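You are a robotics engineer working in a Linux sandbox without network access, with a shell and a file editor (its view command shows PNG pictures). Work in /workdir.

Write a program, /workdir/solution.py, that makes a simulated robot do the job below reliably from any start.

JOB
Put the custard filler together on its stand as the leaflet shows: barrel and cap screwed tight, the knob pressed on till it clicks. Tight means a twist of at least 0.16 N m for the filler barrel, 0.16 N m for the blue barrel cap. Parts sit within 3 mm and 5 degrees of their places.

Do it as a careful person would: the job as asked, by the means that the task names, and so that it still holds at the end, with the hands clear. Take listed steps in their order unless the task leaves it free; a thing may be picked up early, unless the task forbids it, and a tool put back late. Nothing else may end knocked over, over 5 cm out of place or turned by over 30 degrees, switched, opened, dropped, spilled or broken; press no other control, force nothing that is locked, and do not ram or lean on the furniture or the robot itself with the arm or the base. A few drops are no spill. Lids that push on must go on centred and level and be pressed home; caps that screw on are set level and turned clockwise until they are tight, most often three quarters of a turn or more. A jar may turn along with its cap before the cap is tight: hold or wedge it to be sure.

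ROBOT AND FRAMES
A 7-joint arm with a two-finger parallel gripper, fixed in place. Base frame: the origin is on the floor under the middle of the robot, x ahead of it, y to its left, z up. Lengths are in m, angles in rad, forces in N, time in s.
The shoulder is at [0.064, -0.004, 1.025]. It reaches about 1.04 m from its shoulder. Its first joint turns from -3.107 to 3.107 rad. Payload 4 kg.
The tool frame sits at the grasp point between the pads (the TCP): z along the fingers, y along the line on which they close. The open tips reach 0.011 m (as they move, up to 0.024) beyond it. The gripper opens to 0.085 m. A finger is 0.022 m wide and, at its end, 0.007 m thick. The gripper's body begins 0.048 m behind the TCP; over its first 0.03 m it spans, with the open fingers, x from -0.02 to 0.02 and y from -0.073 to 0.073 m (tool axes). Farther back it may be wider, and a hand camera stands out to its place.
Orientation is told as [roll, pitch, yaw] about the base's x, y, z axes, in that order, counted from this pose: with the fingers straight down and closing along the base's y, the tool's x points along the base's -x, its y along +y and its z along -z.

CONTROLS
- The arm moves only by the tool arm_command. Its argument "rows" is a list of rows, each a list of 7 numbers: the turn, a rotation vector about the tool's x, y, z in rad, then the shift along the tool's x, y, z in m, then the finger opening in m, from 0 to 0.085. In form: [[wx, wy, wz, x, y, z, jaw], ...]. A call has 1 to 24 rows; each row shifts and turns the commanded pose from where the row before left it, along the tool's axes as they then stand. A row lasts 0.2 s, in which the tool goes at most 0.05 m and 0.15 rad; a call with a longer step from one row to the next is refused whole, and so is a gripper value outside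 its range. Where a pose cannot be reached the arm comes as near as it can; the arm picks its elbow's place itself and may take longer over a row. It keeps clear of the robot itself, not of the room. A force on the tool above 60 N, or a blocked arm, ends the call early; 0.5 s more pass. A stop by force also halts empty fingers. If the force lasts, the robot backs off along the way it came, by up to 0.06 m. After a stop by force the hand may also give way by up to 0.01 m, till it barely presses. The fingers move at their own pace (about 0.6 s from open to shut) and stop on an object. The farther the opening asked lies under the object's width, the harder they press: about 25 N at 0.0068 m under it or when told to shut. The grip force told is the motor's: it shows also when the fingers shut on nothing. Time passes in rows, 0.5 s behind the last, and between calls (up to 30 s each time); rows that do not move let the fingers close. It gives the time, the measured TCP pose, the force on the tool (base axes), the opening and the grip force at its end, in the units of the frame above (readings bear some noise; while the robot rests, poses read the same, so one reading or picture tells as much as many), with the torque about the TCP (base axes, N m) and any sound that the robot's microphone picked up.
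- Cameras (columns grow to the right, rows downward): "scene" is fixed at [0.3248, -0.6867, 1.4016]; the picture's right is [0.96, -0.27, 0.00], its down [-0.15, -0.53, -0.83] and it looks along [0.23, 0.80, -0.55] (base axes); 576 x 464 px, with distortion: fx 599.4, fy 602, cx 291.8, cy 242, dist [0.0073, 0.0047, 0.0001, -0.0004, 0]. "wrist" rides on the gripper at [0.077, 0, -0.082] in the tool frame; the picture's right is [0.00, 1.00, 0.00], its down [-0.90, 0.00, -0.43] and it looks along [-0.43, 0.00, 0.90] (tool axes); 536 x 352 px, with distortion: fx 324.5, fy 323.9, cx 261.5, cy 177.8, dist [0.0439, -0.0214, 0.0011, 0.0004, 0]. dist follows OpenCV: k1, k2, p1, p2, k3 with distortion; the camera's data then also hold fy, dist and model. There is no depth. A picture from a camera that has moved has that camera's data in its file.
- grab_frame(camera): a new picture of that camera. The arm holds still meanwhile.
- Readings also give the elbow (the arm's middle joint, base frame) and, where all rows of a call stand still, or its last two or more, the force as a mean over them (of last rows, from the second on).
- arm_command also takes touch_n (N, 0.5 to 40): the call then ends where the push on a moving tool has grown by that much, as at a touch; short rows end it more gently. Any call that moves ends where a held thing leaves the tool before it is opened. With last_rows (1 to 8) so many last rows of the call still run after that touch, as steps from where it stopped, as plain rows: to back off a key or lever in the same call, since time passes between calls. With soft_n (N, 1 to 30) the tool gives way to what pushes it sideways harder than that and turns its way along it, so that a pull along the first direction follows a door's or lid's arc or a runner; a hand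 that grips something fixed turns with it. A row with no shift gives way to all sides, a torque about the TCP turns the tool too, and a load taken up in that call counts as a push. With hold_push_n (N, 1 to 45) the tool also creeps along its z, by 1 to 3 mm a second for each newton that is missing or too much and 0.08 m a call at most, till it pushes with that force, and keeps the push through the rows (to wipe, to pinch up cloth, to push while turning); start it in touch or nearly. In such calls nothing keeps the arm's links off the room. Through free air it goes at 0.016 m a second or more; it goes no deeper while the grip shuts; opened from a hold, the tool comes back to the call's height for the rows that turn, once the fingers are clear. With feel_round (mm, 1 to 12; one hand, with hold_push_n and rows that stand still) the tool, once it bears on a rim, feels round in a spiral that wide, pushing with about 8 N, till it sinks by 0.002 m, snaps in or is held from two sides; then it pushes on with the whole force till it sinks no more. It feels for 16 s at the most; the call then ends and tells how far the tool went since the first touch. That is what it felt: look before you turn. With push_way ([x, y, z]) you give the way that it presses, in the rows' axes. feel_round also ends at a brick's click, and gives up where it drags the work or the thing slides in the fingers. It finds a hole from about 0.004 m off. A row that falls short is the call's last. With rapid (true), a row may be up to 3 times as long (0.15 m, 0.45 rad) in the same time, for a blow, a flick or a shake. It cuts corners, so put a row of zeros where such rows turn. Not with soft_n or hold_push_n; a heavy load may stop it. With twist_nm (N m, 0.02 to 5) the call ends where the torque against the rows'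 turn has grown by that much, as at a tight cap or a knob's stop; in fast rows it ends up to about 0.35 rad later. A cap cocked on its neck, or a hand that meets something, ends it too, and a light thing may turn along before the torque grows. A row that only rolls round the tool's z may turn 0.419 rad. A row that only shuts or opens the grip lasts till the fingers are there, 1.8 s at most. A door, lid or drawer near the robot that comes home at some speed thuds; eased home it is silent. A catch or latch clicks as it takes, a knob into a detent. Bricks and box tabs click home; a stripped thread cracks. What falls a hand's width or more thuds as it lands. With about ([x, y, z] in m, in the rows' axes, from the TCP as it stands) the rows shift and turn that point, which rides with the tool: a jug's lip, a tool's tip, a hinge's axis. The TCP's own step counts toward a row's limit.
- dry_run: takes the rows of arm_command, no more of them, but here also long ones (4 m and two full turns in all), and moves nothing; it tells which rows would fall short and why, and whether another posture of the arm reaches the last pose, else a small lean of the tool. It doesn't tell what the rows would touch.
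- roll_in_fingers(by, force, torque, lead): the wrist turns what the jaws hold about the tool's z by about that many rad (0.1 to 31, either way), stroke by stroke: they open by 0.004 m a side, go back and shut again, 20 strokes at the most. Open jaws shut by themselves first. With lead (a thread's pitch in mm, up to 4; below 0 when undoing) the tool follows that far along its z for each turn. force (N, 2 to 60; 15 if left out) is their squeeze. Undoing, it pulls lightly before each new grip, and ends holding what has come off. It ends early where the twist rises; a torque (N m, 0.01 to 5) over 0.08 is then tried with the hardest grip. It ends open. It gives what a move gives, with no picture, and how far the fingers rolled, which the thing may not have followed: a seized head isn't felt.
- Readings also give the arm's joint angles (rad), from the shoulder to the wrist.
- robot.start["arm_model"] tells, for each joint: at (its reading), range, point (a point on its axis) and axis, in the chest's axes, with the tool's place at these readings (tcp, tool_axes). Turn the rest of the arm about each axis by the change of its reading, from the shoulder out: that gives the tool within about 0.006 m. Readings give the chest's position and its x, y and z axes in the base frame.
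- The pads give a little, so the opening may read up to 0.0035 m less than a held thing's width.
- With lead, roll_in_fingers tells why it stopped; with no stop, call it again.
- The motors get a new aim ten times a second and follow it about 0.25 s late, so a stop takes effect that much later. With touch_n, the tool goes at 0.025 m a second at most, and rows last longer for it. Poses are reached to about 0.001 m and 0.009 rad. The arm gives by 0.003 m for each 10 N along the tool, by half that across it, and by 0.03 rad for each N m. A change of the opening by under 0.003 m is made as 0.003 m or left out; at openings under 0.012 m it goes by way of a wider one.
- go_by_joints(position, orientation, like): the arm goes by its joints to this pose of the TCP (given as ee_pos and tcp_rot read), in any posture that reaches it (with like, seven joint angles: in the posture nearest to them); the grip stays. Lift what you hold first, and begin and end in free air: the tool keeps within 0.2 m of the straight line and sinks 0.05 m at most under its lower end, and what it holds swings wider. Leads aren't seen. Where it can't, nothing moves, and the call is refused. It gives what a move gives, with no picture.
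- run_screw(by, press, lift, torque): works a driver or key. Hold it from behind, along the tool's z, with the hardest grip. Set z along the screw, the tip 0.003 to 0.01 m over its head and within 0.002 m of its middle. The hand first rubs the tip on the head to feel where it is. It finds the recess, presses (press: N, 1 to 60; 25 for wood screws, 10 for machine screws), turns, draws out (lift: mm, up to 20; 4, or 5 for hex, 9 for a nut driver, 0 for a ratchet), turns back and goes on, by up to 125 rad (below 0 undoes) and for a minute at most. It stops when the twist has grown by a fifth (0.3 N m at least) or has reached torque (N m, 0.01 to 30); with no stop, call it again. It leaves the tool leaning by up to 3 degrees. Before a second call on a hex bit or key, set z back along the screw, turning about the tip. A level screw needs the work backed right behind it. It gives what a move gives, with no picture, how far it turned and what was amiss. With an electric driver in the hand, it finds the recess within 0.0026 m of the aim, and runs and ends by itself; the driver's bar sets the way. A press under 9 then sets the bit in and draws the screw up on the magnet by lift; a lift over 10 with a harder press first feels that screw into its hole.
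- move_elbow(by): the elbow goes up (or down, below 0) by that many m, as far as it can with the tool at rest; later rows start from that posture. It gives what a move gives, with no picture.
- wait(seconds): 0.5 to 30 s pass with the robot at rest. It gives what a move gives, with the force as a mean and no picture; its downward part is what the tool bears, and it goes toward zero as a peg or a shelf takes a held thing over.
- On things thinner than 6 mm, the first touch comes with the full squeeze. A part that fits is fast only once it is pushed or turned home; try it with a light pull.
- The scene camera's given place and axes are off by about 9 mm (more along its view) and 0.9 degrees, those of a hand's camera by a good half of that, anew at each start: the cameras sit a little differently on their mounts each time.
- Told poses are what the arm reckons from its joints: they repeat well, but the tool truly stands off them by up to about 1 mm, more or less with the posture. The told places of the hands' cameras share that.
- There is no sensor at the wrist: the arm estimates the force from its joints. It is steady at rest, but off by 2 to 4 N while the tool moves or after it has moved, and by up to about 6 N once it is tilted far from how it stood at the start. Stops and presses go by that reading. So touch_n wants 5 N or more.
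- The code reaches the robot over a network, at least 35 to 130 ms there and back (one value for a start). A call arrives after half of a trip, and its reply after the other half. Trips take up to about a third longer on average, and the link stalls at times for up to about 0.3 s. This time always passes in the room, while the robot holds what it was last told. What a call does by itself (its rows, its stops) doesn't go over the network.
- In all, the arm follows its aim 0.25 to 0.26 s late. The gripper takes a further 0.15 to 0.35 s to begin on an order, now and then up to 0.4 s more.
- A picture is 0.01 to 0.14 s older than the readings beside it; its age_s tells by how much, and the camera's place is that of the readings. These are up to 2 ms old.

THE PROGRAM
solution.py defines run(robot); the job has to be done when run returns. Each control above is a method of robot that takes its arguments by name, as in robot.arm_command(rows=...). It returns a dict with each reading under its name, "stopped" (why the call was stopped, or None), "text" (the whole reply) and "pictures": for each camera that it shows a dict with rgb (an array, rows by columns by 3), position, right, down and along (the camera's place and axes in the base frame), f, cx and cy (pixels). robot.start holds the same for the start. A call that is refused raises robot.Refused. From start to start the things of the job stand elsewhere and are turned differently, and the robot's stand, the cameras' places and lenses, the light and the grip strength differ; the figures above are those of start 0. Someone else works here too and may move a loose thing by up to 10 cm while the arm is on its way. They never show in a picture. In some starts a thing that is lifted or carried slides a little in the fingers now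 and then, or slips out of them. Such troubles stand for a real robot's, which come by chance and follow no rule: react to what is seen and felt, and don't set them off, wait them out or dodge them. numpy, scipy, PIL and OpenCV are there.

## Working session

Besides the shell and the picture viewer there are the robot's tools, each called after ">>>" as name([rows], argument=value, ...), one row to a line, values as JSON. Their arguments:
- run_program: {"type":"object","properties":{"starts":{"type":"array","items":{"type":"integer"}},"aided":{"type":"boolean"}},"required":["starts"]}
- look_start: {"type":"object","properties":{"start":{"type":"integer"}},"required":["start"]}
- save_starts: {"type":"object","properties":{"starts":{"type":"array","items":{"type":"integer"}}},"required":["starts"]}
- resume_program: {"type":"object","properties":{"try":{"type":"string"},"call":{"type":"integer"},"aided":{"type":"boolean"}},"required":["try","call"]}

Start 0 reads:
time_s: 0.0
ee_pos: [0.355, 0.2922, 1.0968]
tcp_rot: [0.0, 0.0, 0.0]
force: [0.0, 0.0, 0.0]
torque: [0.0, 0.0, 0.0]
opening: 0.0852
grip_force: 0.0
joint angles: [0.768, 0.244, -0.01, 1.412, 0.002, 1.485, 2.361]
elbow: [0.1371, 0.0669, 1.433]
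chest position: [0.0001, 0.0001, 1.0248]
chest axes: [[1.0, 0.0, 0.0], [0.0, 1.0, 0.0], [0.0, 0.0, 1.0]]
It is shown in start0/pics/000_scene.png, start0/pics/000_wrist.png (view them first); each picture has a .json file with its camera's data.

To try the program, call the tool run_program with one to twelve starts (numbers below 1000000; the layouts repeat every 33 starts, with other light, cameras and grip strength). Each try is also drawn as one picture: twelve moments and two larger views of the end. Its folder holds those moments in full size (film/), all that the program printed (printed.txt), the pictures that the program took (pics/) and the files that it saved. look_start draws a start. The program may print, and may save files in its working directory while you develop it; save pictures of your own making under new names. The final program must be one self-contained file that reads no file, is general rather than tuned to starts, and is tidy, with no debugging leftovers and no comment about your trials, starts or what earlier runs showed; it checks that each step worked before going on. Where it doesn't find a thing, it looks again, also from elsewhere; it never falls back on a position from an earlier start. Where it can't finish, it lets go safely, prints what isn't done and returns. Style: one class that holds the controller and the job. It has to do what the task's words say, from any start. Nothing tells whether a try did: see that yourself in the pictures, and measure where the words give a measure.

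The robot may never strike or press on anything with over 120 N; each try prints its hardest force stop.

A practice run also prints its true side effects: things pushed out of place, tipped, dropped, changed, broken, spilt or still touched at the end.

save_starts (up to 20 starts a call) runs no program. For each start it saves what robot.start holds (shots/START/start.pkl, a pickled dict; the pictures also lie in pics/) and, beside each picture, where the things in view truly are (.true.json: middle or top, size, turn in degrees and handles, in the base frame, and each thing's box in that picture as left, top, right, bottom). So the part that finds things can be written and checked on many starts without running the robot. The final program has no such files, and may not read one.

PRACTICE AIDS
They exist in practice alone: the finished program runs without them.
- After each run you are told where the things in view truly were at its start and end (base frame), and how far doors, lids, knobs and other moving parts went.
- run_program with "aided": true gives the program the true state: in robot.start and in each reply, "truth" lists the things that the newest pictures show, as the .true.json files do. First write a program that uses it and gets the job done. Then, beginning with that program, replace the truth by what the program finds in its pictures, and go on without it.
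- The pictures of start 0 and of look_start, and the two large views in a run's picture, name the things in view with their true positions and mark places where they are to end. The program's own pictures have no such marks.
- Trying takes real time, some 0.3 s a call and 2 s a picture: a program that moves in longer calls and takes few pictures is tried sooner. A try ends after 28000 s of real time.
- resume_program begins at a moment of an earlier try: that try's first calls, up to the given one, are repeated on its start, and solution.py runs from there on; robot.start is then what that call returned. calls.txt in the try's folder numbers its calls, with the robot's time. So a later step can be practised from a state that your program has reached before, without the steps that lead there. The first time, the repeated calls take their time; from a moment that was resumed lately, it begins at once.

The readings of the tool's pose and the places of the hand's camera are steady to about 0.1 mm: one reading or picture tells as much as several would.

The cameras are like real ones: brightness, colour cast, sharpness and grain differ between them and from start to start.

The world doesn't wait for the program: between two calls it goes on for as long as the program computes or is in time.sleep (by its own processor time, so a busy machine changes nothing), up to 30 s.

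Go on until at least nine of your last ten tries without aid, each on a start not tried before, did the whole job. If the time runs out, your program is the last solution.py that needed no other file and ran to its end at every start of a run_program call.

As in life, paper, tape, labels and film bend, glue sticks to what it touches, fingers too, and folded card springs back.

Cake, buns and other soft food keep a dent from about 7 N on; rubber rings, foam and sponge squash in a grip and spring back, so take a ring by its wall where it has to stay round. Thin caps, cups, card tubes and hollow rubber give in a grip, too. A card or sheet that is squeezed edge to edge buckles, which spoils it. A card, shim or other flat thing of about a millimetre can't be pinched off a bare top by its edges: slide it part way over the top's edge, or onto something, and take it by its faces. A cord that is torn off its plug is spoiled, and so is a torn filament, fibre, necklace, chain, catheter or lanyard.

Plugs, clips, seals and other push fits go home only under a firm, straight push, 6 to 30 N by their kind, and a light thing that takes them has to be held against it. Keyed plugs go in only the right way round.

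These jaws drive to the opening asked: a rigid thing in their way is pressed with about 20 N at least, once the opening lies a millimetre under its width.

```bash
cd /workdir; ls -laR . | head -50; nproc; free -g
```

```text
.:
total 16
drwxr-xr-x  4 agent agent 4096 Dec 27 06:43 .
drwxr-xr-x 22 root  root  4096 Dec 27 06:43 ..
drwxr-xr-x  2 agent agent 4096 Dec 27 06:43 pics
drwxr-xr-x  3 agent agent 4096 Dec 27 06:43 start0

./pics:
total 8
drwxr-xr-x 2 agent agent 4096 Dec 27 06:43 .
drwxr-xr-x 4 agent agent 4096 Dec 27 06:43 ..

./start0:
total 12
drwxr-xr-x 3 agent agent 4096 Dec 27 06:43 .
drwxr-xr-x 4 agent agent 4096 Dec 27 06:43 ..
drwxr-xr-x 2 agent agent 4096 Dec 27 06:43 pics

./start0/pics:
total 620
drwxr-xr-x 2 agent agent   4096 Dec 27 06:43 .
drwxr-xr-x 3 agent agent   4096 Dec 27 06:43 ..
-rw-r--r-- 1 agent agent    277 Jan  1  1970 000_scene.json
-rw-r--r-- 1 agent agent 354146 Jan  1  1970 000_scene.png
-rw-r--r-- 1 agent agent    274 Jan  1  1970 000_wrist.json
-rw-r--r-- 1 agent agent 260079 Jan  1  1970 000_wrist.png
2
               total        used        free      shared  buff/cache   available
Mem:               3           0           3           0           0           3
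Swap:              0           0           0
```

View /workdir/start0/pics/000_scene.png

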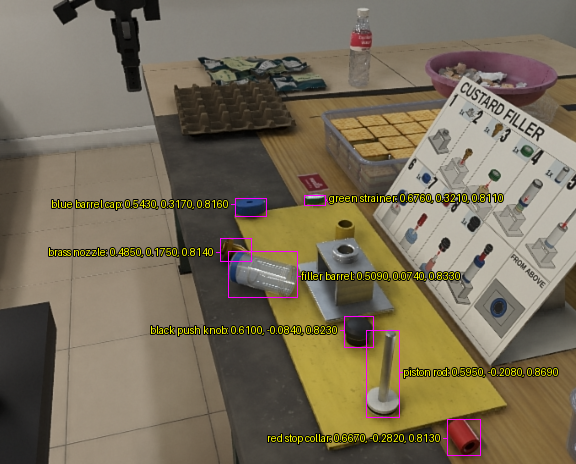

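View /workdir/start0/pics/000_wrist.png

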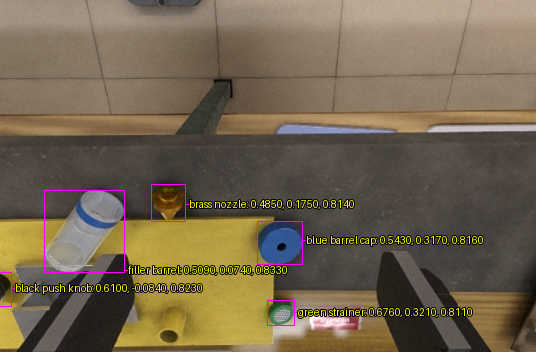

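>>> save_starts(starts=[0,1,2,3,4,5,6,7,8,9,10,11,12,13,14,15,16,17,18,19])

```text
shots/0: start.pkl, pics/000_scene.true.json, pics/000_wrist.true.json
shots/1: start.pkl, pics/000_scene.true.json, pics/000_wrist.true.json
shots/2: start.pkl, pics/000_scene.true.json, pics/000_wrist.true.json
shots/3: start.pkl, pics/000_scene.true.json, pics/000_wrist.true.json
shots/4: start.pkl, pics/000_scene.true.json, pics/000_wrist.true.json
shots/5: start.pkl, pics/000_scene.true.json, pics/000_wrist.true.json
shots/6: start.pkl, pics/000_scene.true.json, pics/000_wrist.true.json
shots/7: start.pkl, pics/000_scene.true.json, pics/000_wrist.true.json
shots/8: start.pkl, pics/000_scene.true.json, pics/000_wrist.true.json
shots/9: start.pkl, pics/000_scene.true.json, pics/000_wrist.true.json
shots/10: start.pkl, pics/000_scene.true.json, pics/000_wrist.true.json
shots/11: start.pkl, pics/000_scene.true.json, pics/000_wrist.true.json
shots/12: start.pkl, pics/000_scene.true.json, pics/000_wrist.true.json
shots/13: start.pkl, pics/000_scene.true.json, pics/000_wrist.true.json
shots/14: start.pkl, pics/000_scene.true.json, pics/000_wrist.true.json
shots/15: start.pkl, pics/000_scene.true.json, pics/000_wrist.true.json
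shots/16: start.pkl, pics/000_scene.true.json, pics/000_wrist.true.json
shots/17: start.pkl, pics/000_scene.true.json, pics/000_wrist.true.json
shots/18: start.pkl, pics/000_scene.true.json, pics/000_wrist.true.json
shots/19: start.pkl, pics/000_scene.true.json, pics/000_wrist.true.json
```

```bash
cd /workdir; cat start0/pics/*.json; ls -R shots | head -30; cat shots/0/pics/*.true.json; python3 -c "
import pickle
d=pickle.load(open('shots/0/start.pkl','rb'))
for k,v in d.items():
    if k!='pictures': print(k,':',v)
for k,v in d['pictures'].items():
    print(k,{a:b for a,b in v.items() if a!='rgb'})
"; python3 -c "import cv2,scipy,numpy,sys;print(cv2.__version__,scipy.__version__,numpy.__version__,sys.version)"; pip list 2>/dev/null
```

```text
{"position": [0.3248, -0.6867, 1.4016], "right": [0.9618, -0.2737, 0.0], "down": [-0.1509, -0.5304, -0.8342], "along": [0.2283, 0.8024, -0.5514], "f": 599.4, "cx": 291.8, "cy": 242.0, "fy": 602.0, "dist": [0.0073, 0.0047, 0.0001, -0.0004, 0], "model": "radial", "age_s": 0.032}{"position": [0.2778, 0.2917, 1.1784], "right": [-0.0013, 1.0, -0.0004], "down": [0.9027, 0.0014, 0.4305], "along": [0.4305, 0.0002, -0.9027], "f": 324.5, "cx": 261.5, "cy": 177.8, "fy": 323.9, "dist": [0.0439, -0.0214, 0.0011, 0.0004, 0], "model": "radial", "age_s": 0.015}shots:
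0
1
10
11
12
13
14
15
16
17
18
19
2
3
4
5
6
7
8
9

shots/0:
pics
start.pkl

shots/0/pics:
000_scene.json
000_scene.png
000_scene.true.json
{"time_s": 0.0, "things": [{"name": "brass nozzle", "centre": [0.485, 0.175, 0.814], "size": [0.039, 0.039, 0.05], "yaw": 57.0, "tilt": 68, "foot_top_z": [0.779, 0.849], "box": [220, 238, 251, 261]}, {"name": "green strainer", "centre": [0.676, 0.321, 0.811], "size": [0.039, 0.039, 0.011], "yaw": -14.0, "tilt": 16, "foot_top_z": [0.799, 0.822], "box": [304, 195, 325, 205]}, {"name": "piston rod", "centre": [0.595, -0.208, 0.869], "size": [0.04, 0.04, 0.122], "yaw": 35.0, "tilt": 0, "foot_top_z": [0.808, 0.93], "box": [366, 330, 399, 417]}, {"name": "red stop collar", "centre": [0.667, -0.282, 0.813], "size": [0.026, 0.026, 0.032], "yaw": -178.0, "tilt": 90, "foot_top_z": [0.797, 0.828], "box": [447, 419, 480, 455]}, {"name": "filler barrel", "centre": [0.509, 0.074, 0.833], "size": [0.05, 0.05, 0.098], "yaw": -130.0, "tilt": 90, "foot_top_z": [0.808, 0.858], "box": [228, 251, 297, 297]}, {"name": "blue barrel cap", "centre": [0.543, 0.317, 0.816], "size": [0.058, 0.058, 0.019], "yaw": 35.0, "tilt": 14, "foot_top_z": [0.797, 0.835], "box": [235, 198, 266, 216]}, {"name": "black push knob", "centre": [0.61, -0.084, 0.823], "size": [0.04, 0.04, 0.031], "yaw": -8.0, "tilt": 0, "foot_top_z": [0.808, 0.839], "box": [344, 316, 373, 347]}]}{"time_s": 0.0, "things": [{"name": "brass nozzle", "centre": [0.485, 0.175, 0.814], "size": [0.039, 0.039, 0.05], "yaw": 57.0, "tilt": 68, "foot_top_z": [0.779, 0.849], "box": [151, 184, 185, 221]}, {"name": "green strainer", "centre": [0.676, 0.321, 0.811], "size": [0.039, 0.039, 0.011], "yaw": -14.0, "tilt": 16, "foot_top_z": [0.799, 0.822], "box": [267, 300, 294, 325]}, {"name": "piston rod", "centre":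 [0.595, -0.208, 0.869], "size": [0.04, 0.04, 0.122], "yaw": 35.0, "tilt": 0, "foot_top_z": [0.808, 0.93]}, {"name": "red stop collar", "centre": [0.667, -0.282, 0.813], "size": [0.026, 0.026, 0.032], "yaw": -178.0, "tilt": 90, "foot_top_z": [0.797, 0.828]}, {"name": "filler barrel", "centre": [0.509, 0.074, 0.833], "size": [0.05, 0.05, 0.098], "yaw": -130.0, "tilt": 90, "foot_top_z": [0.808, 0.858], "box": [44, 190, 124, 272]}, {"name": "blue barrel cap", "centre": [0.543, 0.317, 0.816], "size": [0.058, 0.058, 0.019], "yaw": 35.0, "tilt": 14, "foot_top_z": [0.797, 0.835], "box": [257, 221, 302, 264]}, {"name": "black push knob", "centre": [0.61, -0.084, 0.823], "size": [0.04, 0.04, 0.031], "yaw": -8.0, "tilt": 0, "foot_top_z": [0.808, 0.839], "box": [-15, 272, 11, 306]}]}stopped : None
text : time_s: 0.0
ee_pos: [0.355, 0.2922, 1.0968]
tcp_rot: [0.0, 0.0, 0.0]
force: [0.0, 0.0, 0.0]
torque: [0.0, 0.0, 0.0]
opening: 0.0852
grip_force: 0.0
joint angles: [0.768, 0.244, -0.01, 1.412, 0.002, 1.485, 2.361]
elbow: [0.1371, 0.0669, 1.433]
chest position: [0.0001, 0.0001, 1.0248]
chest axes: [[1.0, 0.0, 0.0], [0.0, 1.0, 0.0], [0.0, 0.0, 1.0]]
time_s : 0.0
ee_pos : [0.355, 0.2922, 1.0968]
tcp_rot : [0.0, 0.0, 0.0]
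force : [0.0, 0.0, 0.0]
torque : [0.0, 0.0, 0.0]
opening : 0.0852
grip_force : 0.0
joint angles : [0.768, 0.244, -0.01, 1.412, 0.002, 1.485, 2.361]
elbow : [0.1371, 0.0669, 1.433]
chest position : [0.0001, 0.0001, 1.0248]
chest axes : [[1.0, 0.0, 0.0], [0.0, 1.0, 0.0], [0.0, 0.0, 1.0]]
arm_model : {'at': [0.76864, 0.2447, -0.01117, 1.41127, 0.00244, 1.48528, 2.36213], 'range': [[-3.05433, 3.05433], [-2.19911, 2.19911], [-3.05433, 3.05433], [0.03491, 2.53073], [-3.05433, 3.05433], [-2.04204, 2.04204], [-3.05433, 3.05433]], 'point': [[0.06, 0.0, -0.1284], [0.0637, -0.0039, 0.0], [0.1048, 0.027, 0.2041], [0.1369, 0.0669, 0.4083], [0.2801, 0.2175, 0.3905], [0.3551, 0.2918, 0.3815], [0.3549, 0.292, 0.2141]], 'axis': [[0.0, 0.0, 1.0], [-0.6952, 0.7189, 0.0], [-0.1741, -0.1684, -0.9702], [-0.703, 0.7112, 0.0027], [-0.7085, -0.7006, 0.0851], [-0.7031, 0.7111, 0.0002], [-0.0001, -0.0004, 1.0]], 'slides': [False, False, False, False, False, False, False], 'tcp': [0.355, 0.2921, 0.072], 'tool_axes': [[-1.0, -0.0002, -0.0001], [-0.0002, 1.0, 0.0004], [0.0001, 0.0004, -1.0]]}
scene {'position': array([ 0.3248, -0.6867,  1.4016]), 'right': array([ 0.9618, -0.2737,  0.    ]), 'down': array([-0.1509, -0.5304, -0.8342]), 'along': array([ 0.2283,  0.8024, -0.5514]), 'f': 599.4, 'cx': 291.8, 'cy': 242.0, 'fy': 602.0, 'dist': array([ 0.0073,  0.0047,  0.0001, -0.0004,  0.    ]), 'model': 'radial', 'age_s': 0.032}
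wrist {'position': array([0.2778, 0.2917, 1.1784]), 'right': array([-1.3e-03,  1.0e+00, -4.0e-04]), 'down': array([0.9027, 0.0014, 0.4305]), 'along': array([ 4.305e-01,  2.000e-04, -9.027e-01]), 'f': 324.5, 'cx': 261.5, 'cy': 177.8, 'fy': 323.9, 'dist': array([ 0.0439, -0.0214,  0.0011,  0.0004,  0.    ]), 'model': 'radial', 'age_s': 0.015}
4.12.0 1.16.1 2.3.5 3.13.15 (main, Aug  5 2026, 12:25:43) [GCC 15.3.0]
```

```bash
cd /workdir; mkdir -p v; python3 -c "
import cv2,numpy as np
im=cv2.imread('shots/0/pics/000_scene.png')
cv2.imwrite('v/a.png',cv2.resize(im[60:380,350:576],None,fx=4,fy=4,interpolation=cv2.INTER_CUBIC))
cv2.imwrite('v/b.png',cv2.resize(im[170:464,200:520],None,fx=4,fy=4,interpolation=cv2.INTER_CUBIC))
ims=[cv2.imread(f'shots/{i}/pics/000_scene.png') for i in range(1,10)]
cv2.imwrite('v/c.png',np.vstack([np.hstack(ims[i*3:i*3+3]) for i in range(3)]))
"
```

```text
(no output)
```

View /workdir/v/a.png

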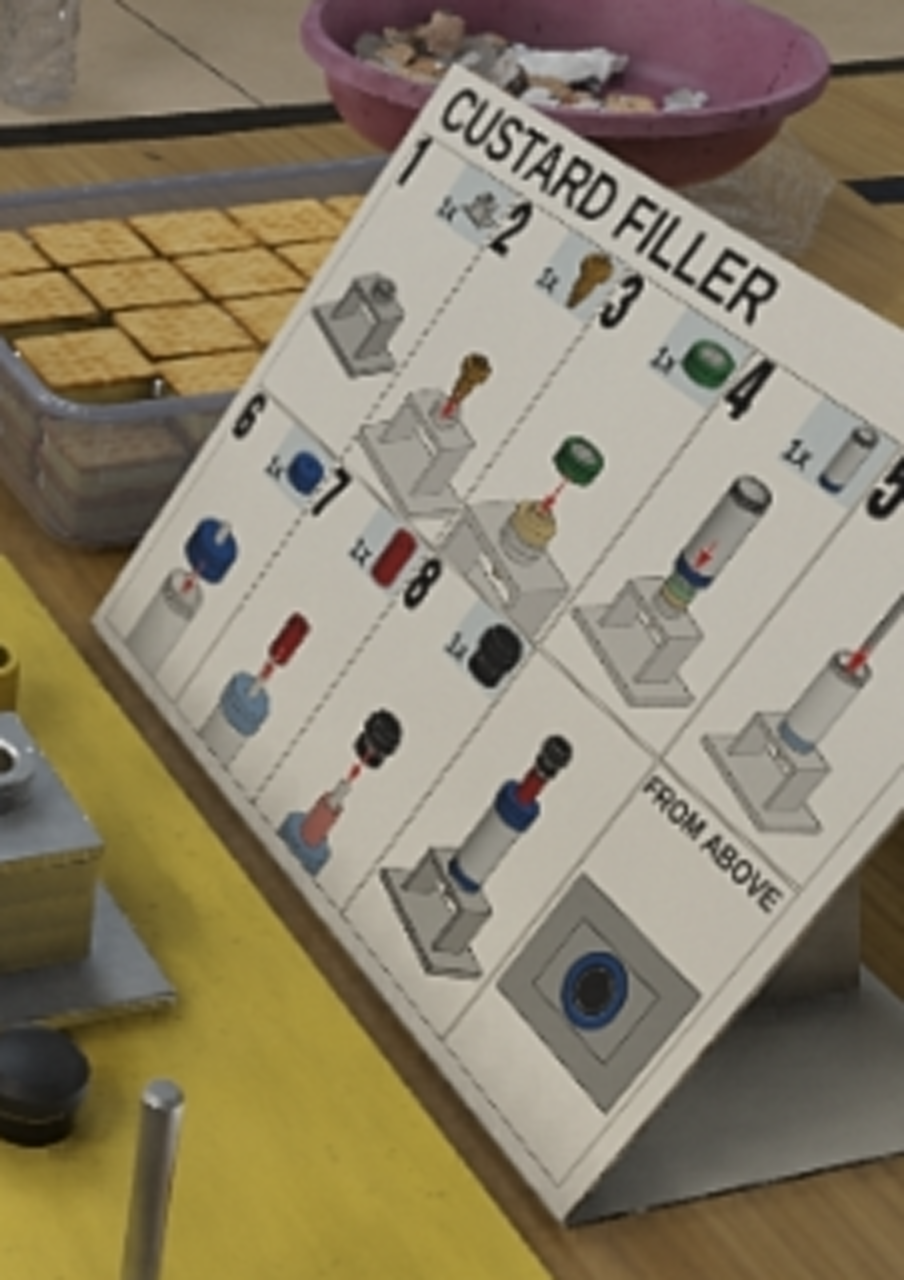

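View /workdir/v/b.png

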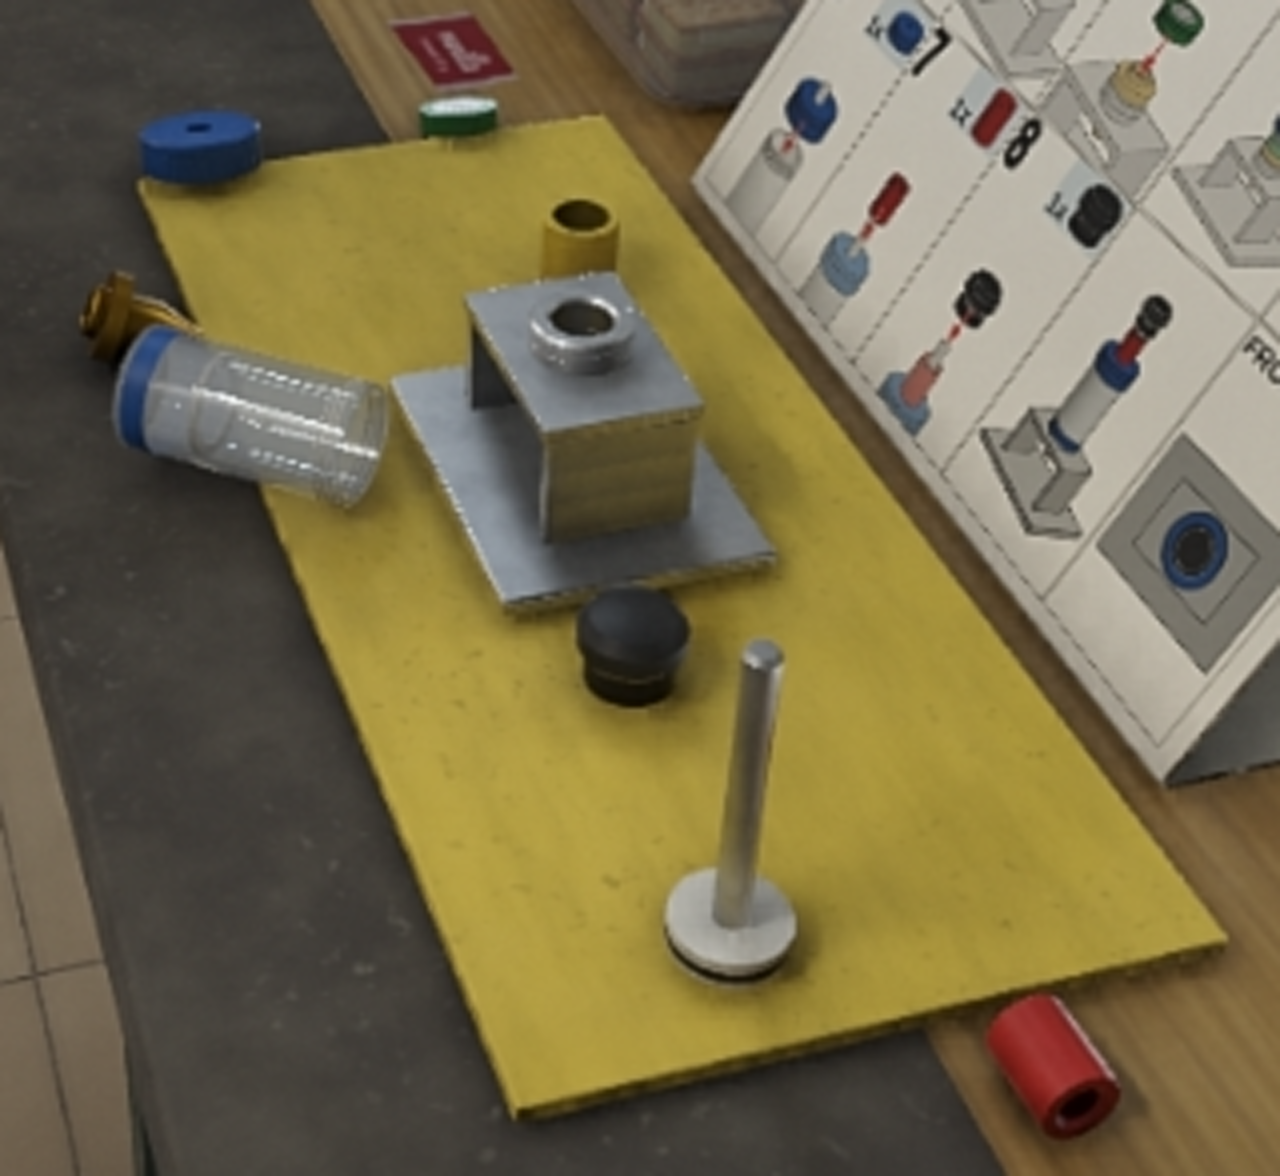

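View /workdir/v/c.png

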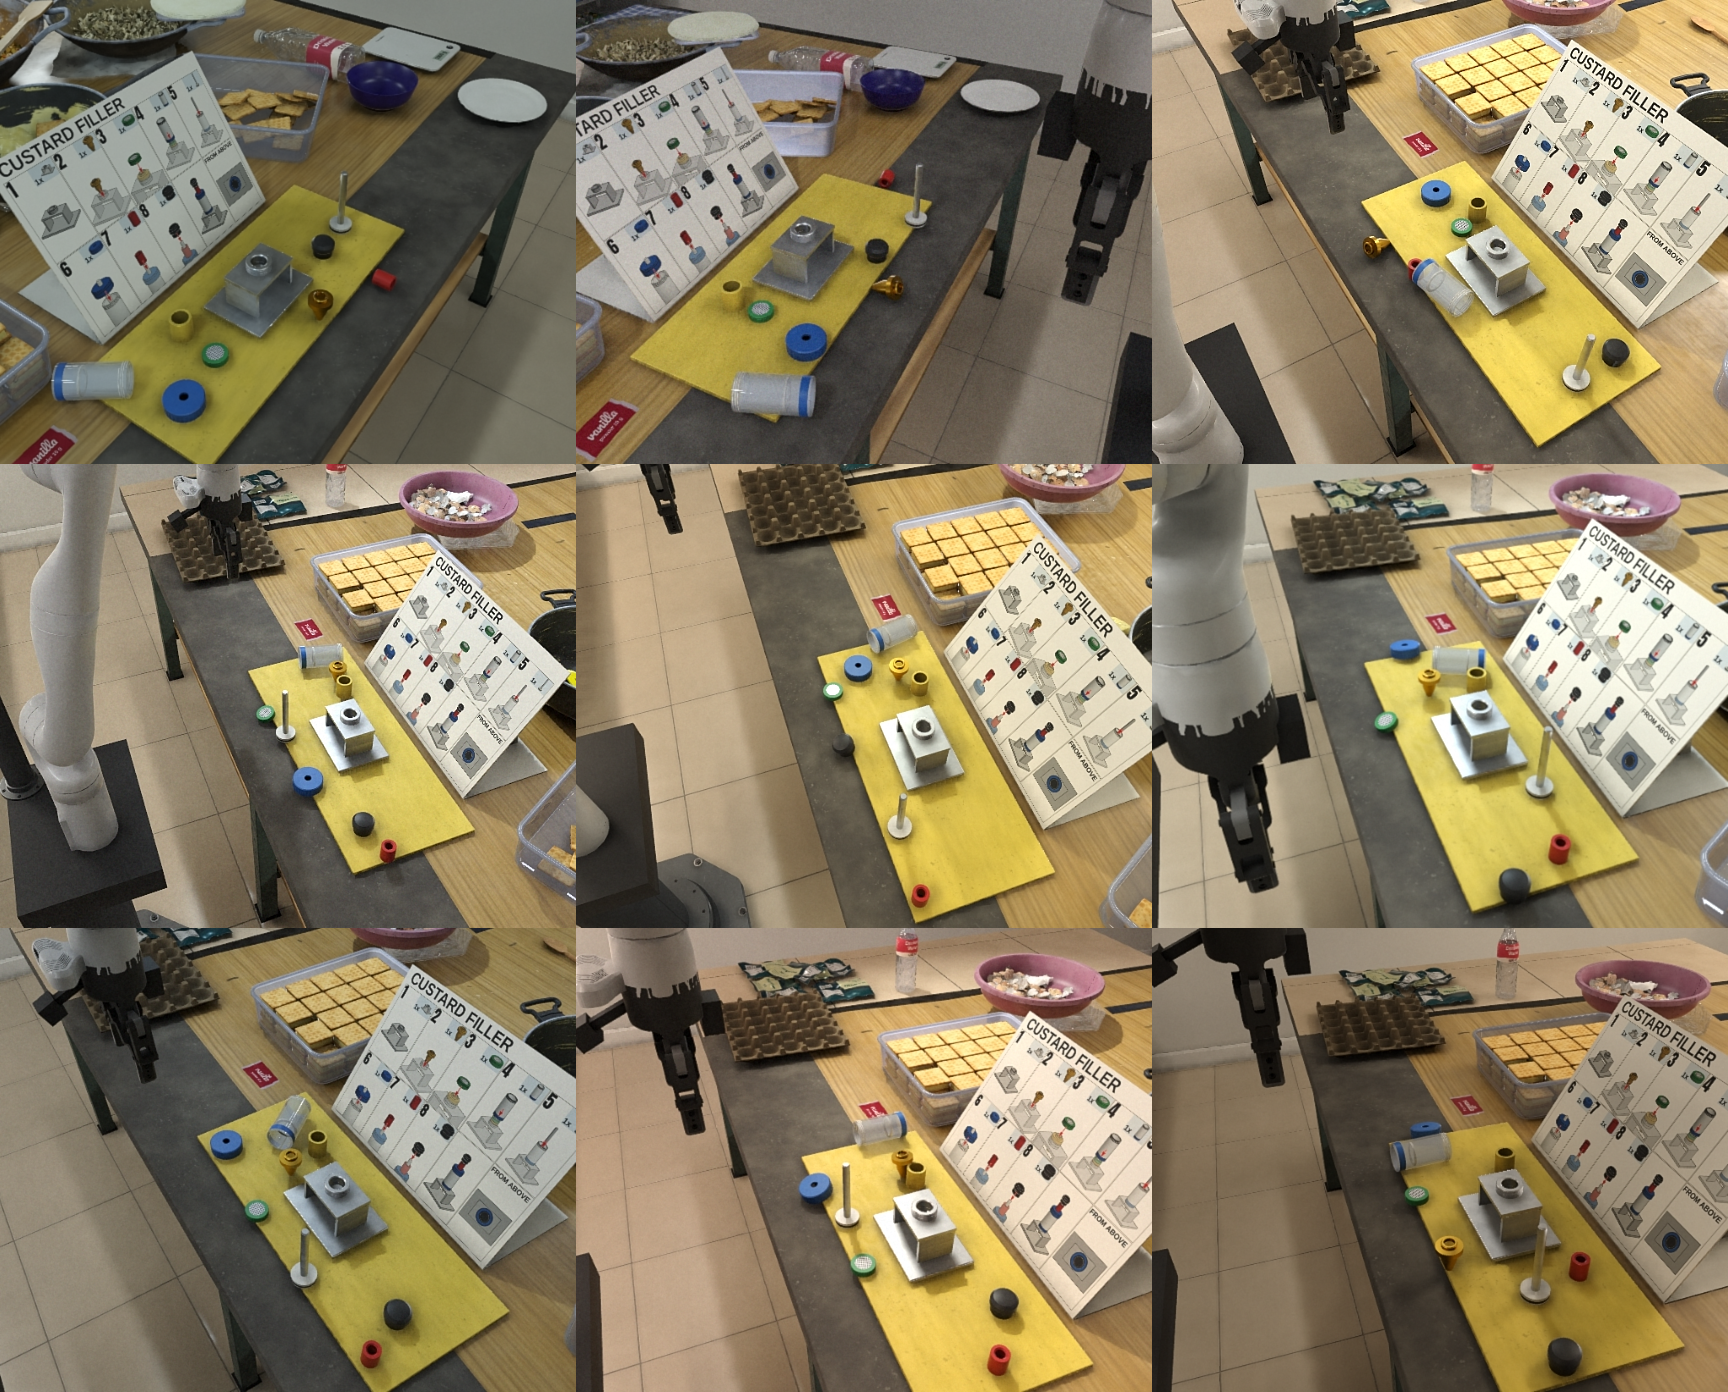

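>>> save_starts(starts=[20,21,22,23,24,25,26,27,28,29,30,31,32,33,34,35])

```text
shots/20: start.pkl, pics/000_scene.true.json, pics/000_wrist.true.json
shots/21: start.pkl, pics/000_scene.true.json, pics/000_wrist.true.json
shots/22: start.pkl, pics/000_scene.true.json, pics/000_wrist.true.json
shots/23: start.pkl, pics/000_scene.true.json, pics/000_wrist.true.json
shots/24: start.pkl, pics/000_scene.true.json, pics/000_wrist.true.json
shots/25: start.pkl, pics/000_scene.true.json, pics/000_wrist.true.json
shots/26: start.pkl, pics/000_scene.true.json, pics/000_wrist.true.json
shots/27: start.pkl, pics/000_scene.true.json, pics/000_wrist.true.json
shots/28: start.pkl, pics/000_scene.true.json, pics/000_wrist.true.json
shots/29: start.pkl, pics/000_scene.true.json, pics/000_wrist.true.json
shots/30: start.pkl, pics/000_scene.true.json, pics/000_wrist.true.json
shots/31: start.pkl, pics/000_scene.true.json, pics/000_wrist.true.json
shots/32: start.pkl, pics/000_scene.true.json, pics/000_wrist.true.json
shots/33: start.pkl, pics/000_scene.true.json, pics/000_wrist.true.json
shots/34: start.pkl, pics/000_scene.true.json, pics/000_wrist.true.json
shots/35: start.pkl, pics/000_scene.true.json, pics/000_wrist.true.json
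```

```bash
cd /workdir; python3 -c "
import json,pickle
names=['brass nozzle','green strainer','filler barrel','piston rod','blue barrel cap','red stop collar','black push knob']
for n in names:
    print(n)
    for i in range(36):
        T={}
        for c in ['scene','wrist']:
            for t in json.load(open(f'shots/{i}/pics/000_{c}.true.json'))['things']: T[t['name']]=t
        t=T.get(n)
        if t: print('  ',i,*['%.0f'%(v*1000) for v in t['centre']],'|',*['%.0f'%(v*1000) for v in t['size']],'|',int(t['yaw']),t['tilt'], end=';')
        else: print('  ',i,None,end=';')
    print()
print(set(T))
for i in range(36):
    d=pickle.load(open(f'shots/{i}/start.pkl','rb'))
    print(i,d['ee_pos'],d['tcp_rot'],d['pictures']['scene']['position'],d['pictures']['wrist']['f'],d['pictures']['wrist']['rgb'].shape,d['chest position'])
"
```

```text
brass nozzle
   0 485 175 814 | 39 39 50 | 57 68;   1 576 -84 833 | 39 39 50 | -120 0;   2 534 25 814 | 39 39 50 | -114 68;   3 435 188 814 | 39 39 50 | 171 68;   4 633 151 833 | 39 39 50 | 98 0;   5 700 99 833 | 39 39 50 | 10 0;   6 646 124 833 | 39 39 50 | 40 0;   7 712 90 833 | 39 39 50 | -102 0;   8 717 140 833 | 39 39 50 | 114 9;   9 565 -34 833 | 39 39 50 | -126 0;   10 563 114 833 | 39 39 50 | 170 0;   11 419 -109 833 | 39 39 50 | 135 0;   12 501 269 825 | 39 39 50 | -4 0;   13 511 196 833 | 39 39 50 | -75 0;   14 752 -231 833 | 39 39 50 | 16 0;   15 698 240 833 | 39 39 50 | 162 0;   16 622 -162 833 | 39 39 50 | -4 0;   17 545 155 833 | 39 39 50 | 15 0;   18 675 194 833 | 39 39 50 | 38 0;   19 452 -30 825 | 39 39 50 | -35 0;   20 733 357 833 | 39 39 50 | -33 0;   21 676 234 814 | 39 39 50 | -165 68;   22 580 210 836 | 39 39 50 | -90 0;   23 549 -150 833 | 39 39 50 | -39 0;   24 630 160 836 | 39 39 50 | -90 0;   25 697 234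 815 | 39 39 50 | 176 73;   26 589 181 833 | 39 39 50 | 58 0;   27 437 29 814 | 39 39 50 | 51 68;   28 479 86 833 | 39 39 50 | -158 0;   29 573 -72 833 | 39 39 50 | -156 0;   30 439 -72 833 | 39 39 50 | 104 0;   31 603 162 833 | 39 39 50 | -99 0;   32 630 110 836 | 39 39 50 | -90 0;   33 485 175 814 | 39 39 50 | 57 68;   34 576 -84 833 | 39 39 50 | -120 0;   35 534 25 814 | 39 39 50 | -114 68;
green strainer
   0 676 321 811 | 39 39 11 | -14 16;   1 662 66 813 | 39 39 11 | -175 0;   2 682 158 813 | 39 39 11 | 73 0;   3 588 148 813 | 39 39 11 | 127 0;   4 450 110 811 | 39 39 11 | -71 16;   5 565 107 813 | 39 39 11 | -100 0;   6 554 73 812 | 39 39 11 | 39 19;   7 620 46 813 | 39 39 11 | -139 0;   8 573 -38 813 | 39 39 11 | -106 0;   9 565 133 813 | 39 39 11 | -129 0;   10 520 5 813 | 39 39 11 | -96 0;   11 584 304 813 | 39 39 11 | -174 0;   12 501 30 811 | 39 39 11 | 164 17;   13 713 224 813 | 39 39 11 | -105 0;   14 630 -169 813 | 39 39 11 | -90 0;   15 634 244 813 | 39 39 11 | -100 0;   16 563 271 811 | 39 39 11 | -142 16;   17 617 173 813 | 39 39 11 | -153 0;   18 521 25 813 | 39 39 11 | 100 0;   19 607 125 813 | 39 39 11 | 83 0;   20 659 194 813 | 39 39 11 | -59 0;   21 464 -128 813 | 39 39 11 | -72 0;   22 561 274 813 | 39 39 11 | 15 0;   23 687 161 813 | 39 39 11 | -136 0;   24 486 187 813 | 39 39 11 | 148 0;   25 549 85 811 | 39 39 11 | 151 16;   26 568 75 813 | 39 39 11 | 47 0;   27 496 90 813 | 39 39 11 | 65 0;   28 526 201 813 | 39 39 11 | -90 0;   29 593 68 813 | 39 39 11 | 37 0;   30 418 -171 813 | 39 39 11 | -131 0;   31 517 73 813 | 39 39 11 | 106 0;   32 539 91 813 | 39 39 11 | 12 0;   33 676 321 811 | 39 39 11 | -14 16;   34 662 66 813 | 39 39 11 | -175 0;   35 682 158 813 | 39 39 11 | 73 0;
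filler barrel
   0 509 74 833 | 50 50 98 | -130 90;   1 761 204 833 | 50 50 98 | -70 90;   2 570 292 833 | 50 50 98 | -64 90;   3 479 37 833 | 50 50 98 | -98 90;   4 621 219 833 | 50 50 98 | -88 90;   5 724 200 833 | 50 50 98 | -22 90;   6 721 172 833 | 50 50 98 | -133 90;   7 763 179 833 | 50 50 98 | -82 90;   8 721 258 833 | 50 50 98 | -137 90;   9 599 226 833 | 50 50 98 | -42 90;   10 671 168 833 | 50 50 98 | -39 90;   11 580 245 857 | 50 50 98 | -90 0;   12 639 188 833 | 50 50 98 | -116 90;   13 519 110 833 | 50 50 98 | -68 90;   14 542 82 831 | 50 50 98 | -104 97;   15 813 250 833 | 50 50 98 | -93 90;   16 660 230 833 | 50 50 98 | -143 90;   17 711 277 833 | 50 50 98 | -125 90;   18 606 65 833 | 50 50 98 | -43 90;   19 530 252 829 | 50 50 98 | -50 95;   20 562 160 833 | 50 50 98 | -34 90;   21 439 62 830 | 50 50 98 | 117 84;   22 421 212 833 | 50 50 98 | 7 90;   23 524 10 833 | 50 50 98 | -78 90;   24 580 250 833 | 50 50 98 | -168 90;   25 730 114 833 | 50 50 98 | -114 90;   26 731 164 833 | 50 50 98 | -23 90;   27 567 159 833 | 50 50 98 | -148 90;   28 559 285 833 | 50 50 98 | -79 90;   29 730 145 857 | 50 50 98 | -90 0;   30 601 124 833 | 50 50 98 | -99 90;   31 653 267 833 | 50 50 98 | -95 90;   32 647 227 833 | 50 50 98 | -102 90;   33 509 74 833 | 50 50 98 | -130 90;   34 761 204 833 | 50 50 98 | -70 90;   35 570 292 833 | 50 50 98 | -64 90;
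piston rod
   0 595 -208 869 | 40 40 122 | 35 0;   1 659 -288 869 | 40 40 122 | 158 0;   2 563 -171 869 | 40 40 122 | 114 0;   3 569 -199 869 | 40 40 122 | 158 0;   4 467 38 869 | 40 40 122 | -152 0;   5 589 -202 869 | 40 40 122 | 93 0;   6 727 -147 869 | 40 40 122 | -95 0;   7 622 -97 869 | 40 40 122 | 119 0;   8 584 66 869 | 40 40 122 | -80 0;   9 659 -116 869 | 40 40 122 | 24 0;   10 620 -396 813 | 40 40 122 | 40 97;   11 418 134 869 | 40 40 122 | -158 0;   12 522 -74 869 | 40 40 122 | -130 0;   13 657 -145 869 | 40 40 122 | -54 0;   14 735 -155 869 | 40 40 122 | -90 0;   15 740 -159 869 | 40 40 122 | -113 0;   16 473 -207 869 | 40 40 122 | -86 0;   17 687 -348 813 | 40 40 122 | 9 97;   18 533 -286 869 | 40 40 122 | 51 0;   19 610 -437 813 | 40 40 122 | -2 97;   20 575 -152 869 | 40 40 122 | 78 0;   21 478 -205 869 | 40 40 122 | -77 0;   22 420 -1 869 | 40 40 122 | -25 0;   23 634 -149 869 | 40 40 122 | 120 0;   24 638 -167 869 | 40 40 122 | 45 0;   25 757 -441 813 | 40 40 122 | 176 97;   26 693 44 869 | 40 40 122 | -22 0;   27 479 -228 869 | 40 40 122 | 169 0;   28 631 -236 869 | 40 40 122 | -180 0;   29 629 -241 869 | 40 40 122 | 13 0;   30 506 -262 869 | 40 40 122 | 69 0;   31 563 -83 869 | 40 40 122 | 101 0;   32 350 54 803 | 40 40 122 | -109 109;   33 595 -208 869 | 40 40 122 | 35 0;   34 659 -288 869 | 40 40 122 | 158 0;   35 563 -171 869 | 40 40 122 | 114 0;
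blue barrel cap
   0 543 317 816 | 58 58 19 | 35 14;   1 646 152 817 | 58 58 19 | -112 0;   2 587 185 817 | 58 58 19 | 124 0;   3 592 247 817 | 58 58 19 | 162 0;   4 461 -95 817 | 58 58 19 | 25 0;   5 630 145 817 | 58 58 19 | -90 0;   6 644 266 816 | 58 58 19 | 144 14;   7 644 203 817 | 58 58 19 | 7 0;   8 557 154 817 | 58 58 19 | -9 16;   9 634 313 817 | 58 58 19 | -128 16;   10 518 189 817 | 58 58 19 | 4 0;   11 450 276 817 | 58 58 19 | 148 0;   12 670 320 815 | 58 58 19 | -10 12;   13 603 134 817 | 58 58 19 | -36 0;   14 566 25 817 | 58 58 19 | 6 0;   15 603 92 816 | 58 58 19 | 104 14;   16 457 38 817 | 58 58 19 | -25 15;   17 507 312 814 | 58 58 19 | 166 9;   18 529 189 817 | 58 58 19 | -118 0;   19 466 198 815 | 58 58 19 | -170 12;   20 568 346 815 | 58 58 19 | -161 12;   21 485 131 817 | 58 58 19 | 51 0;   22 411 309 817 | 58 58 19 | -123 0;   23 546 109 817 | 58 58 19 | -156 0;   24 470 24 817 | 58 58 19 | 137 0;   25 554 -24 816 | 58 58 19 | 128 14;   26 565 -38 817 | 58 58 19 | -141 0;   27 476 -87 817 | 58 58 19 | 110 0;   28 471 307 815 | 58 58 19 | -77 11;   29 570 153 817 | 58 58 19 | 106 0;   30 403 118 816 | 58 58 19 | -20 14;   31 562 231 817 | 58 58 19 | -178 0;   32 509 195 817 | 58 58 19 | 150 0;   33 543 317 816 | 58 58 19 | 35 14;   34 646 152 817 | 58 58 19 | -112 0;   35 587 185 817 | 58 58 19 | 124 0;
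red stop collar
   0 667 -282 813 | 26 26 32 | -178 90;   1 530 -211 813 | 26 26 32 | -91 90;   2 670 -279 813 | 26 26 32 | 10 90;   3 462 97 824 | 26 26 32 | -177 0;   4 528 -291 824 | 26 26 32 | 40 0;   5 578 -319 824 | 26 26 32 | 52 0;   6 697 -263 824 | 26 26 32 | 146 0;   7 632 -252 824 | 26 26 32 | 78 0;   8 677 -258 824 | 26 26 32 | 100 0;   9 732 -102 824 | 26 26 32 | 179 0;   10 644 -207 824 | 26 26 32 | 149 0;   11 477 -146 824 | 26 26 32 | -115 0;   12 709 -237 824 | 26 26 32 | -168 0;   13 715 -247 824 | 26 26 32 | 47 0;   14 649 -228 824 | 26 26 32 | -90 0;   15 589 -196 813 | 26 26 32 | -91 90;   16 668 -270 824 | 26 26 32 | -178 0;   17 544 -48 824 | 26 26 32 | -66 0;   18 456 -19 816 | 26 26 32 | -62 0;   19 494 -235 824 | 26 26 32 | 54 0;   20 680 -193 824 | 26 26 32 | -169 0;   21 649 -323 824 | 26 26 32 | 109 0;   22 614 -191 824 | 26 26 32 | -55 0;   23 535 -227 824 | 26 26 32 | -15 0;   24 573 -105 824 | 26 26 32 | -103 0;   25 565 -271 824 | 26 26 32 | 28 0;   26 733 -377 813 | 26 26 32 | -176 90;   27 587 -301 824 | 26 26 32 | 30 0;   28 528 -221 824 | 26 26 32 | -133 0;   29 678 -343 824 | 26 26 32 | -165 0;   30 380 -313 813 | 26 26 32 | -91 90;   31 526 -169 824 | 26 26 32 | -157 0;   32 489 -98 824 | 26 26 32 | -41 0;   33 667 -282 813 | 26 26 32 | -178 90;   34 530 -211 813 | 26 26 32 | -91 90;   35 670 -279 813 | 26 26 32 | 10 90;
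black push knob
   0 610 -84 823 | 40 40 31 | -8 0;   1 650 -213 823 | 40 40 31 | -38 0;   2 583 -44 823 | 40 40 31 | 98 0;   3 645 -199 823 | 40 40 31 | 105 0;   4 513 -225 823 | 40 40 31 | 16 0;   5 547 -23 820 | 40 40 31 | -24 19;   6 618 -293 823 | 40 40 31 | 73 0;   7 699 -224 823 | 40 40 31 | 61 0;   8 731 -182 823 | 40 40 31 | -52 0;   9 644 -227 823 | 40 40 31 | -100 0;   10 578 -143 823 | 40 40 31 | 165 0;   11 498 -231 823 | 40 40 31 | 41 0;   12 503 -162 822 | 40 40 31 | 26 28;   13 520 -208 823 | 40 40 31 | -101 0;   14 563 -229 823 | 40 40 31 | 12 0;   15 639 -120 823 | 40 40 31 | 95 0;   16 549 -141 823 | 40 40 31 | 88 0;   17 607 -258 821 | 40 40 31 | -47 25;   18 498 -202 820 | 40 40 31 | -136 20;   19 561 -207 823 | 40 40 31 | -4 0;   20 547 -66 820 | 40 40 31 | -48 19;   21 513 -300 823 | 40 40 31 | 51 0;   22 433 -90 823 | 40 40 31 | 38 0;   23 566 -292 823 | 40 40 31 | 118 0;   24 661 -246 823 | 40 40 31 | -97 0;   25 633 -195 823 | 40 40 31 | -111 0;   26 658 -204 823 | 40 40 31 | 150 0;   27 497 -300 823 | 40 40 31 | 36 0;   28 495 -127 823 | 40 40 31 | -45 0;   29 550 -154 821 | 40 40 31 | 49 23;   30 494 -334 823 | 40 40 31 | 83 0;   31 655 -89 823 | 40 40 31 | 33 0;   32 449 -174 820 | 40 40 31 | -47 21;   33 610 -84 823 | 40 40 31 | -8 0;   34 650 -213 823 | 40 40 31 | -38 0;   35 583 -44 823 | 40 40 31 | 98 0;
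{'brass nozzle', 'green strainer', 'blue barrel cap', 'black push knob', 'filler barrel', 'red stop collar', 'piston rod'}
0 [0.355, 0.2922, 1.0968] [0.0, 0.0, 0.0] [ 0.3248 -0.6867  1.4016] 324.5 (352, 536, 3) [0.0001, 0.0001, 1.0248]
1 [0.2885, -0.358, 1.0774] [0.0, 0.0, 0.0] [0.2506 0.5007 1.565 ] 324.5 (352, 536, 3) [0.0001, 0.0, 1.0248]
2 [0.2584, 0.2737, 1.154] [0.0, -0.002, 0.0] [0.2553 0.6769 1.4475] 324.5 (352, 536, 3) [0.0001, 0.0, 1.0248]
3 [0.3833, 0.2076, 1.1145] [-0.002, 0.0, 0.0] [ 0.1813 -0.428   1.5955] 324.5 (352, 536, 3) [0.0002, 0.0001, 1.0249]
4 [0.4238, 0.2381, 1.1094] [-0.002, 0.002, 0.0] [ 0.1652 -0.795   1.7535] 324.5 (352, 536, 3) [-0.0001, -0.0001, 1.025]
5 [0.3687, 0.2749, 1.1551] [0.0, 0.0, 0.0] [ 0.4198 -0.521   1.6536] 324.5 (352, 536, 3) [0.0001, -0.0, 1.025]
6 [0.3474, -0.3249, 1.0719] [-0.002, 0.0, 0.0] [ 0.3889 -0.676   1.4647] 324.5 (352, 536, 3) [-0.0001, 0.0001, 1.025]
7 [0.5154, 0.1721, 1.0902] [0.0, 0.0, 0.0] [ 0.3789 -0.4696  1.5637] 324.5 (352, 536, 3) [0.0, -0.0001, 1.0249]
8 [0.3758, 0.0086, 1.1252] [0.003, 0.004, -0.002] [ 0.3759 -0.5759  1.4749] 324.5 (352, 536, 3) [0.0002, -0.0, 1.0248]
9 [0.3757, -0.0095, 1.1486] [0.0, 0.002, -0.003] [ 0.3781 -0.601   1.408 ] 324.5 (352, 536, 3) [-0.0001, -0.0001, 1.0248]
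10 [0.4838, 0.1696, 1.1175] [0.0, 0.0, 0.0] [ 0.2802 -0.6661  1.5585] 324.5 (352, 536, 3) [0.0001, -0.0001, 1.025]
11 [0.4527, -0.0807, 1.1244] [0.0, 0.0, 0.0] [-0.0203  0.88    1.6584] 324.5 (352, 536, 3) [0.0001, -0.0001, 1.0249]
12 [0.2941, 0.2353, 1.1382] [0.0, 0.0, -0.003] [-0.0589 -0.7745  1.642 ] 324.5 (352, 536, 3) [0.0001, -0.0, 1.0248]
13 [0.366, 0.0867, 1.1709] [0.0, 0.0, 0.002] [0.0879 0.5301 1.4287] 324.5 (352, 536, 3) [0.0, -0.0001, 1.0249]
14 [0.3689, 0.2742, 1.1505] [0.0, 0.0, 0.0] [ 0.4143 -0.4785  1.6247] 324.5 (352, 536, 3) [0.0, 0.0, 1.0247]
15 [0.2566, 0.2749, 1.1665] [0.0, 0.0, 0.0] [ 0.1041 -0.8651  1.6691] 324.5 (352, 536, 3) [0.0001, 0.0, 1.025]
16 [0.461, -0.0309, 1.0829] [0.0, 0.0, 0.0] [-0.144   0.7682  1.6585] 324.5 (352, 536, 3) [-0.0, -0.0, 1.025]
17 [0.3991, 0.2279, 1.1382] [0.0, 0.0, 0.0] [ 0.0732 -0.9494  1.6906] 324.5 (352, 536, 3) [-0.0001, 0.0, 1.0249]
18 [0.3573, -0.2891, 1.103] [0.0, 0.0, 0.0] [0.1415 0.4594 1.4748] 324.5 (352, 536, 3) [-0.0001, 0.0, 1.0246]
19 [0.4279, -0.1941, 1.0943] [0.0, 0.0, 0.0] [0.1101 0.6213 1.4251] 324.5 (352, 536, 3) [-0.0, 0.0, 1.0246]
20 [0.4632, 0.1491, 1.1437] [0.001, 0.0, 0.0] [ 0.3727 -0.493   1.5145] 324.5 (352, 536, 3) [0.0, -0.0001, 1.0248]
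21 [0.37, 0.0687, 1.1582] [0.0, 0.0, 0.0] [-0.1055 -0.718   1.7892] 324.5 (352, 536, 3) [-0.0002, -0.0003, 1.025]
22 [0.2694, 0.2627, 1.1548] [-0.002, 0.0, 0.0] [-0.0694 -0.6307  1.8075] 324.5 (352, 536, 3) [-0.0, -0.0001, 1.0246]
23 [0.456, 0.0611, 1.0842] [0.002, -0.002, 0.0] [ 0.2356 -0.6721  1.4095] 324.5 (352, 536, 3) [-0.0001, -0.0001, 1.0248]
24 [0.4261, -0.0032, 1.1507] [-0.004, -0.003, -0.006] [ 0.3342 -0.5855  1.4904] 324.5 (352, 536, 3) [0.0, -0.0001, 1.0248]
25 [0.4165, -0.3067, 1.1219] [-0.002, -0.002, -0.001] [0.1492 0.5202 1.4224] 324.5 (352, 536, 3) [0.0, -0.0, 1.0247]
26 [0.4382, -0.1676, 1.1452] [0.0, 0.0, -0.002] [0.2141 0.5434 1.3847] 324.5 (352, 536, 3) [0.0, -0.0001, 1.0249]
27 [0.457, -0.0228, 1.0745] [0.0, -0.002, 0.0] [ 0.0464 -0.5868  1.3824] 324.5 (352, 536, 3) [0.0, -0.0, 1.0249]
28 [0.3663, 0.0843, 1.1393] [0.0, 0.0, 0.0] [0.1932 0.6511 1.4245] 324.5 (352, 536, 3) [0.0001, -0.0001, 1.0249]
29 [0.3535, -0.2941, 1.1081] [0.0, 0.0, 0.0] [0.2403 0.293  1.6003] 324.5 (352, 536, 3) [-0.0, 0.0, 1.0249]
30 [0.3757, -0.028, 1.1345] [0.0, -0.002, 0.002] [ 0.2759 -0.529   1.6146] 324.5 (352, 536, 3) [0.0, -0.0, 1.0248]
31 [0.3989, -0.2281, 1.156] [0.0, 0.002, 0.0] [0.1913 0.6893 1.8611] 324.5 (352, 536, 3) [-0.0, -0.0, 1.0248]
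32 [0.3789, -0.2605, 1.1571] [0.0, 0.0, 0.0] [0.1141 0.5138 1.4815] 324.5 (352, 536, 3) [0.0001, 0.0001, 1.0249]
33 [0.4452, -0.1155, 1.1144] [-0.002, -0.002, 0.001] [0.0628 0.5422 1.4951] 324.5 (352, 536, 3) [-0.0001, -0.0001, 1.0248]
34 [0.4523, 0.1223, 1.1299] [0.0, -0.002, -0.002] [ 0.4193 -0.5166  1.5908] 324.5 (352, 536, 3) [-0.0001, -0.0002, 1.0248]
35 [0.3318, 0.3185, 1.1054] [0.002, 0.0, 0.0] [ 0.2272 -0.3898  1.6387] 324.5 (352, 536, 3) [0.0, 0.0, 1.0249]
```

```bash
cd /workdir; python3 -c "
import cv2,numpy as np
def sheet(ids,name):
    ims=[]
    for i in ids:
        im=cv2.imread(f'shots/{i}/pics/000_scene.png'); cv2.putText(im,str(i),(5,25),0,0.9,(0,255,255),2); ims.append(im)
    cv2.imwrite(name,np.vstack([np.hstack(ims[i*3:i*3+3]) for i in range(len(ids)//3)]))
sheet(range(10,19),'v/a.png')
sheet([19,20,21,22,24,25,26,29,32],'v/b.png')
"
```

```text
(no output)
```

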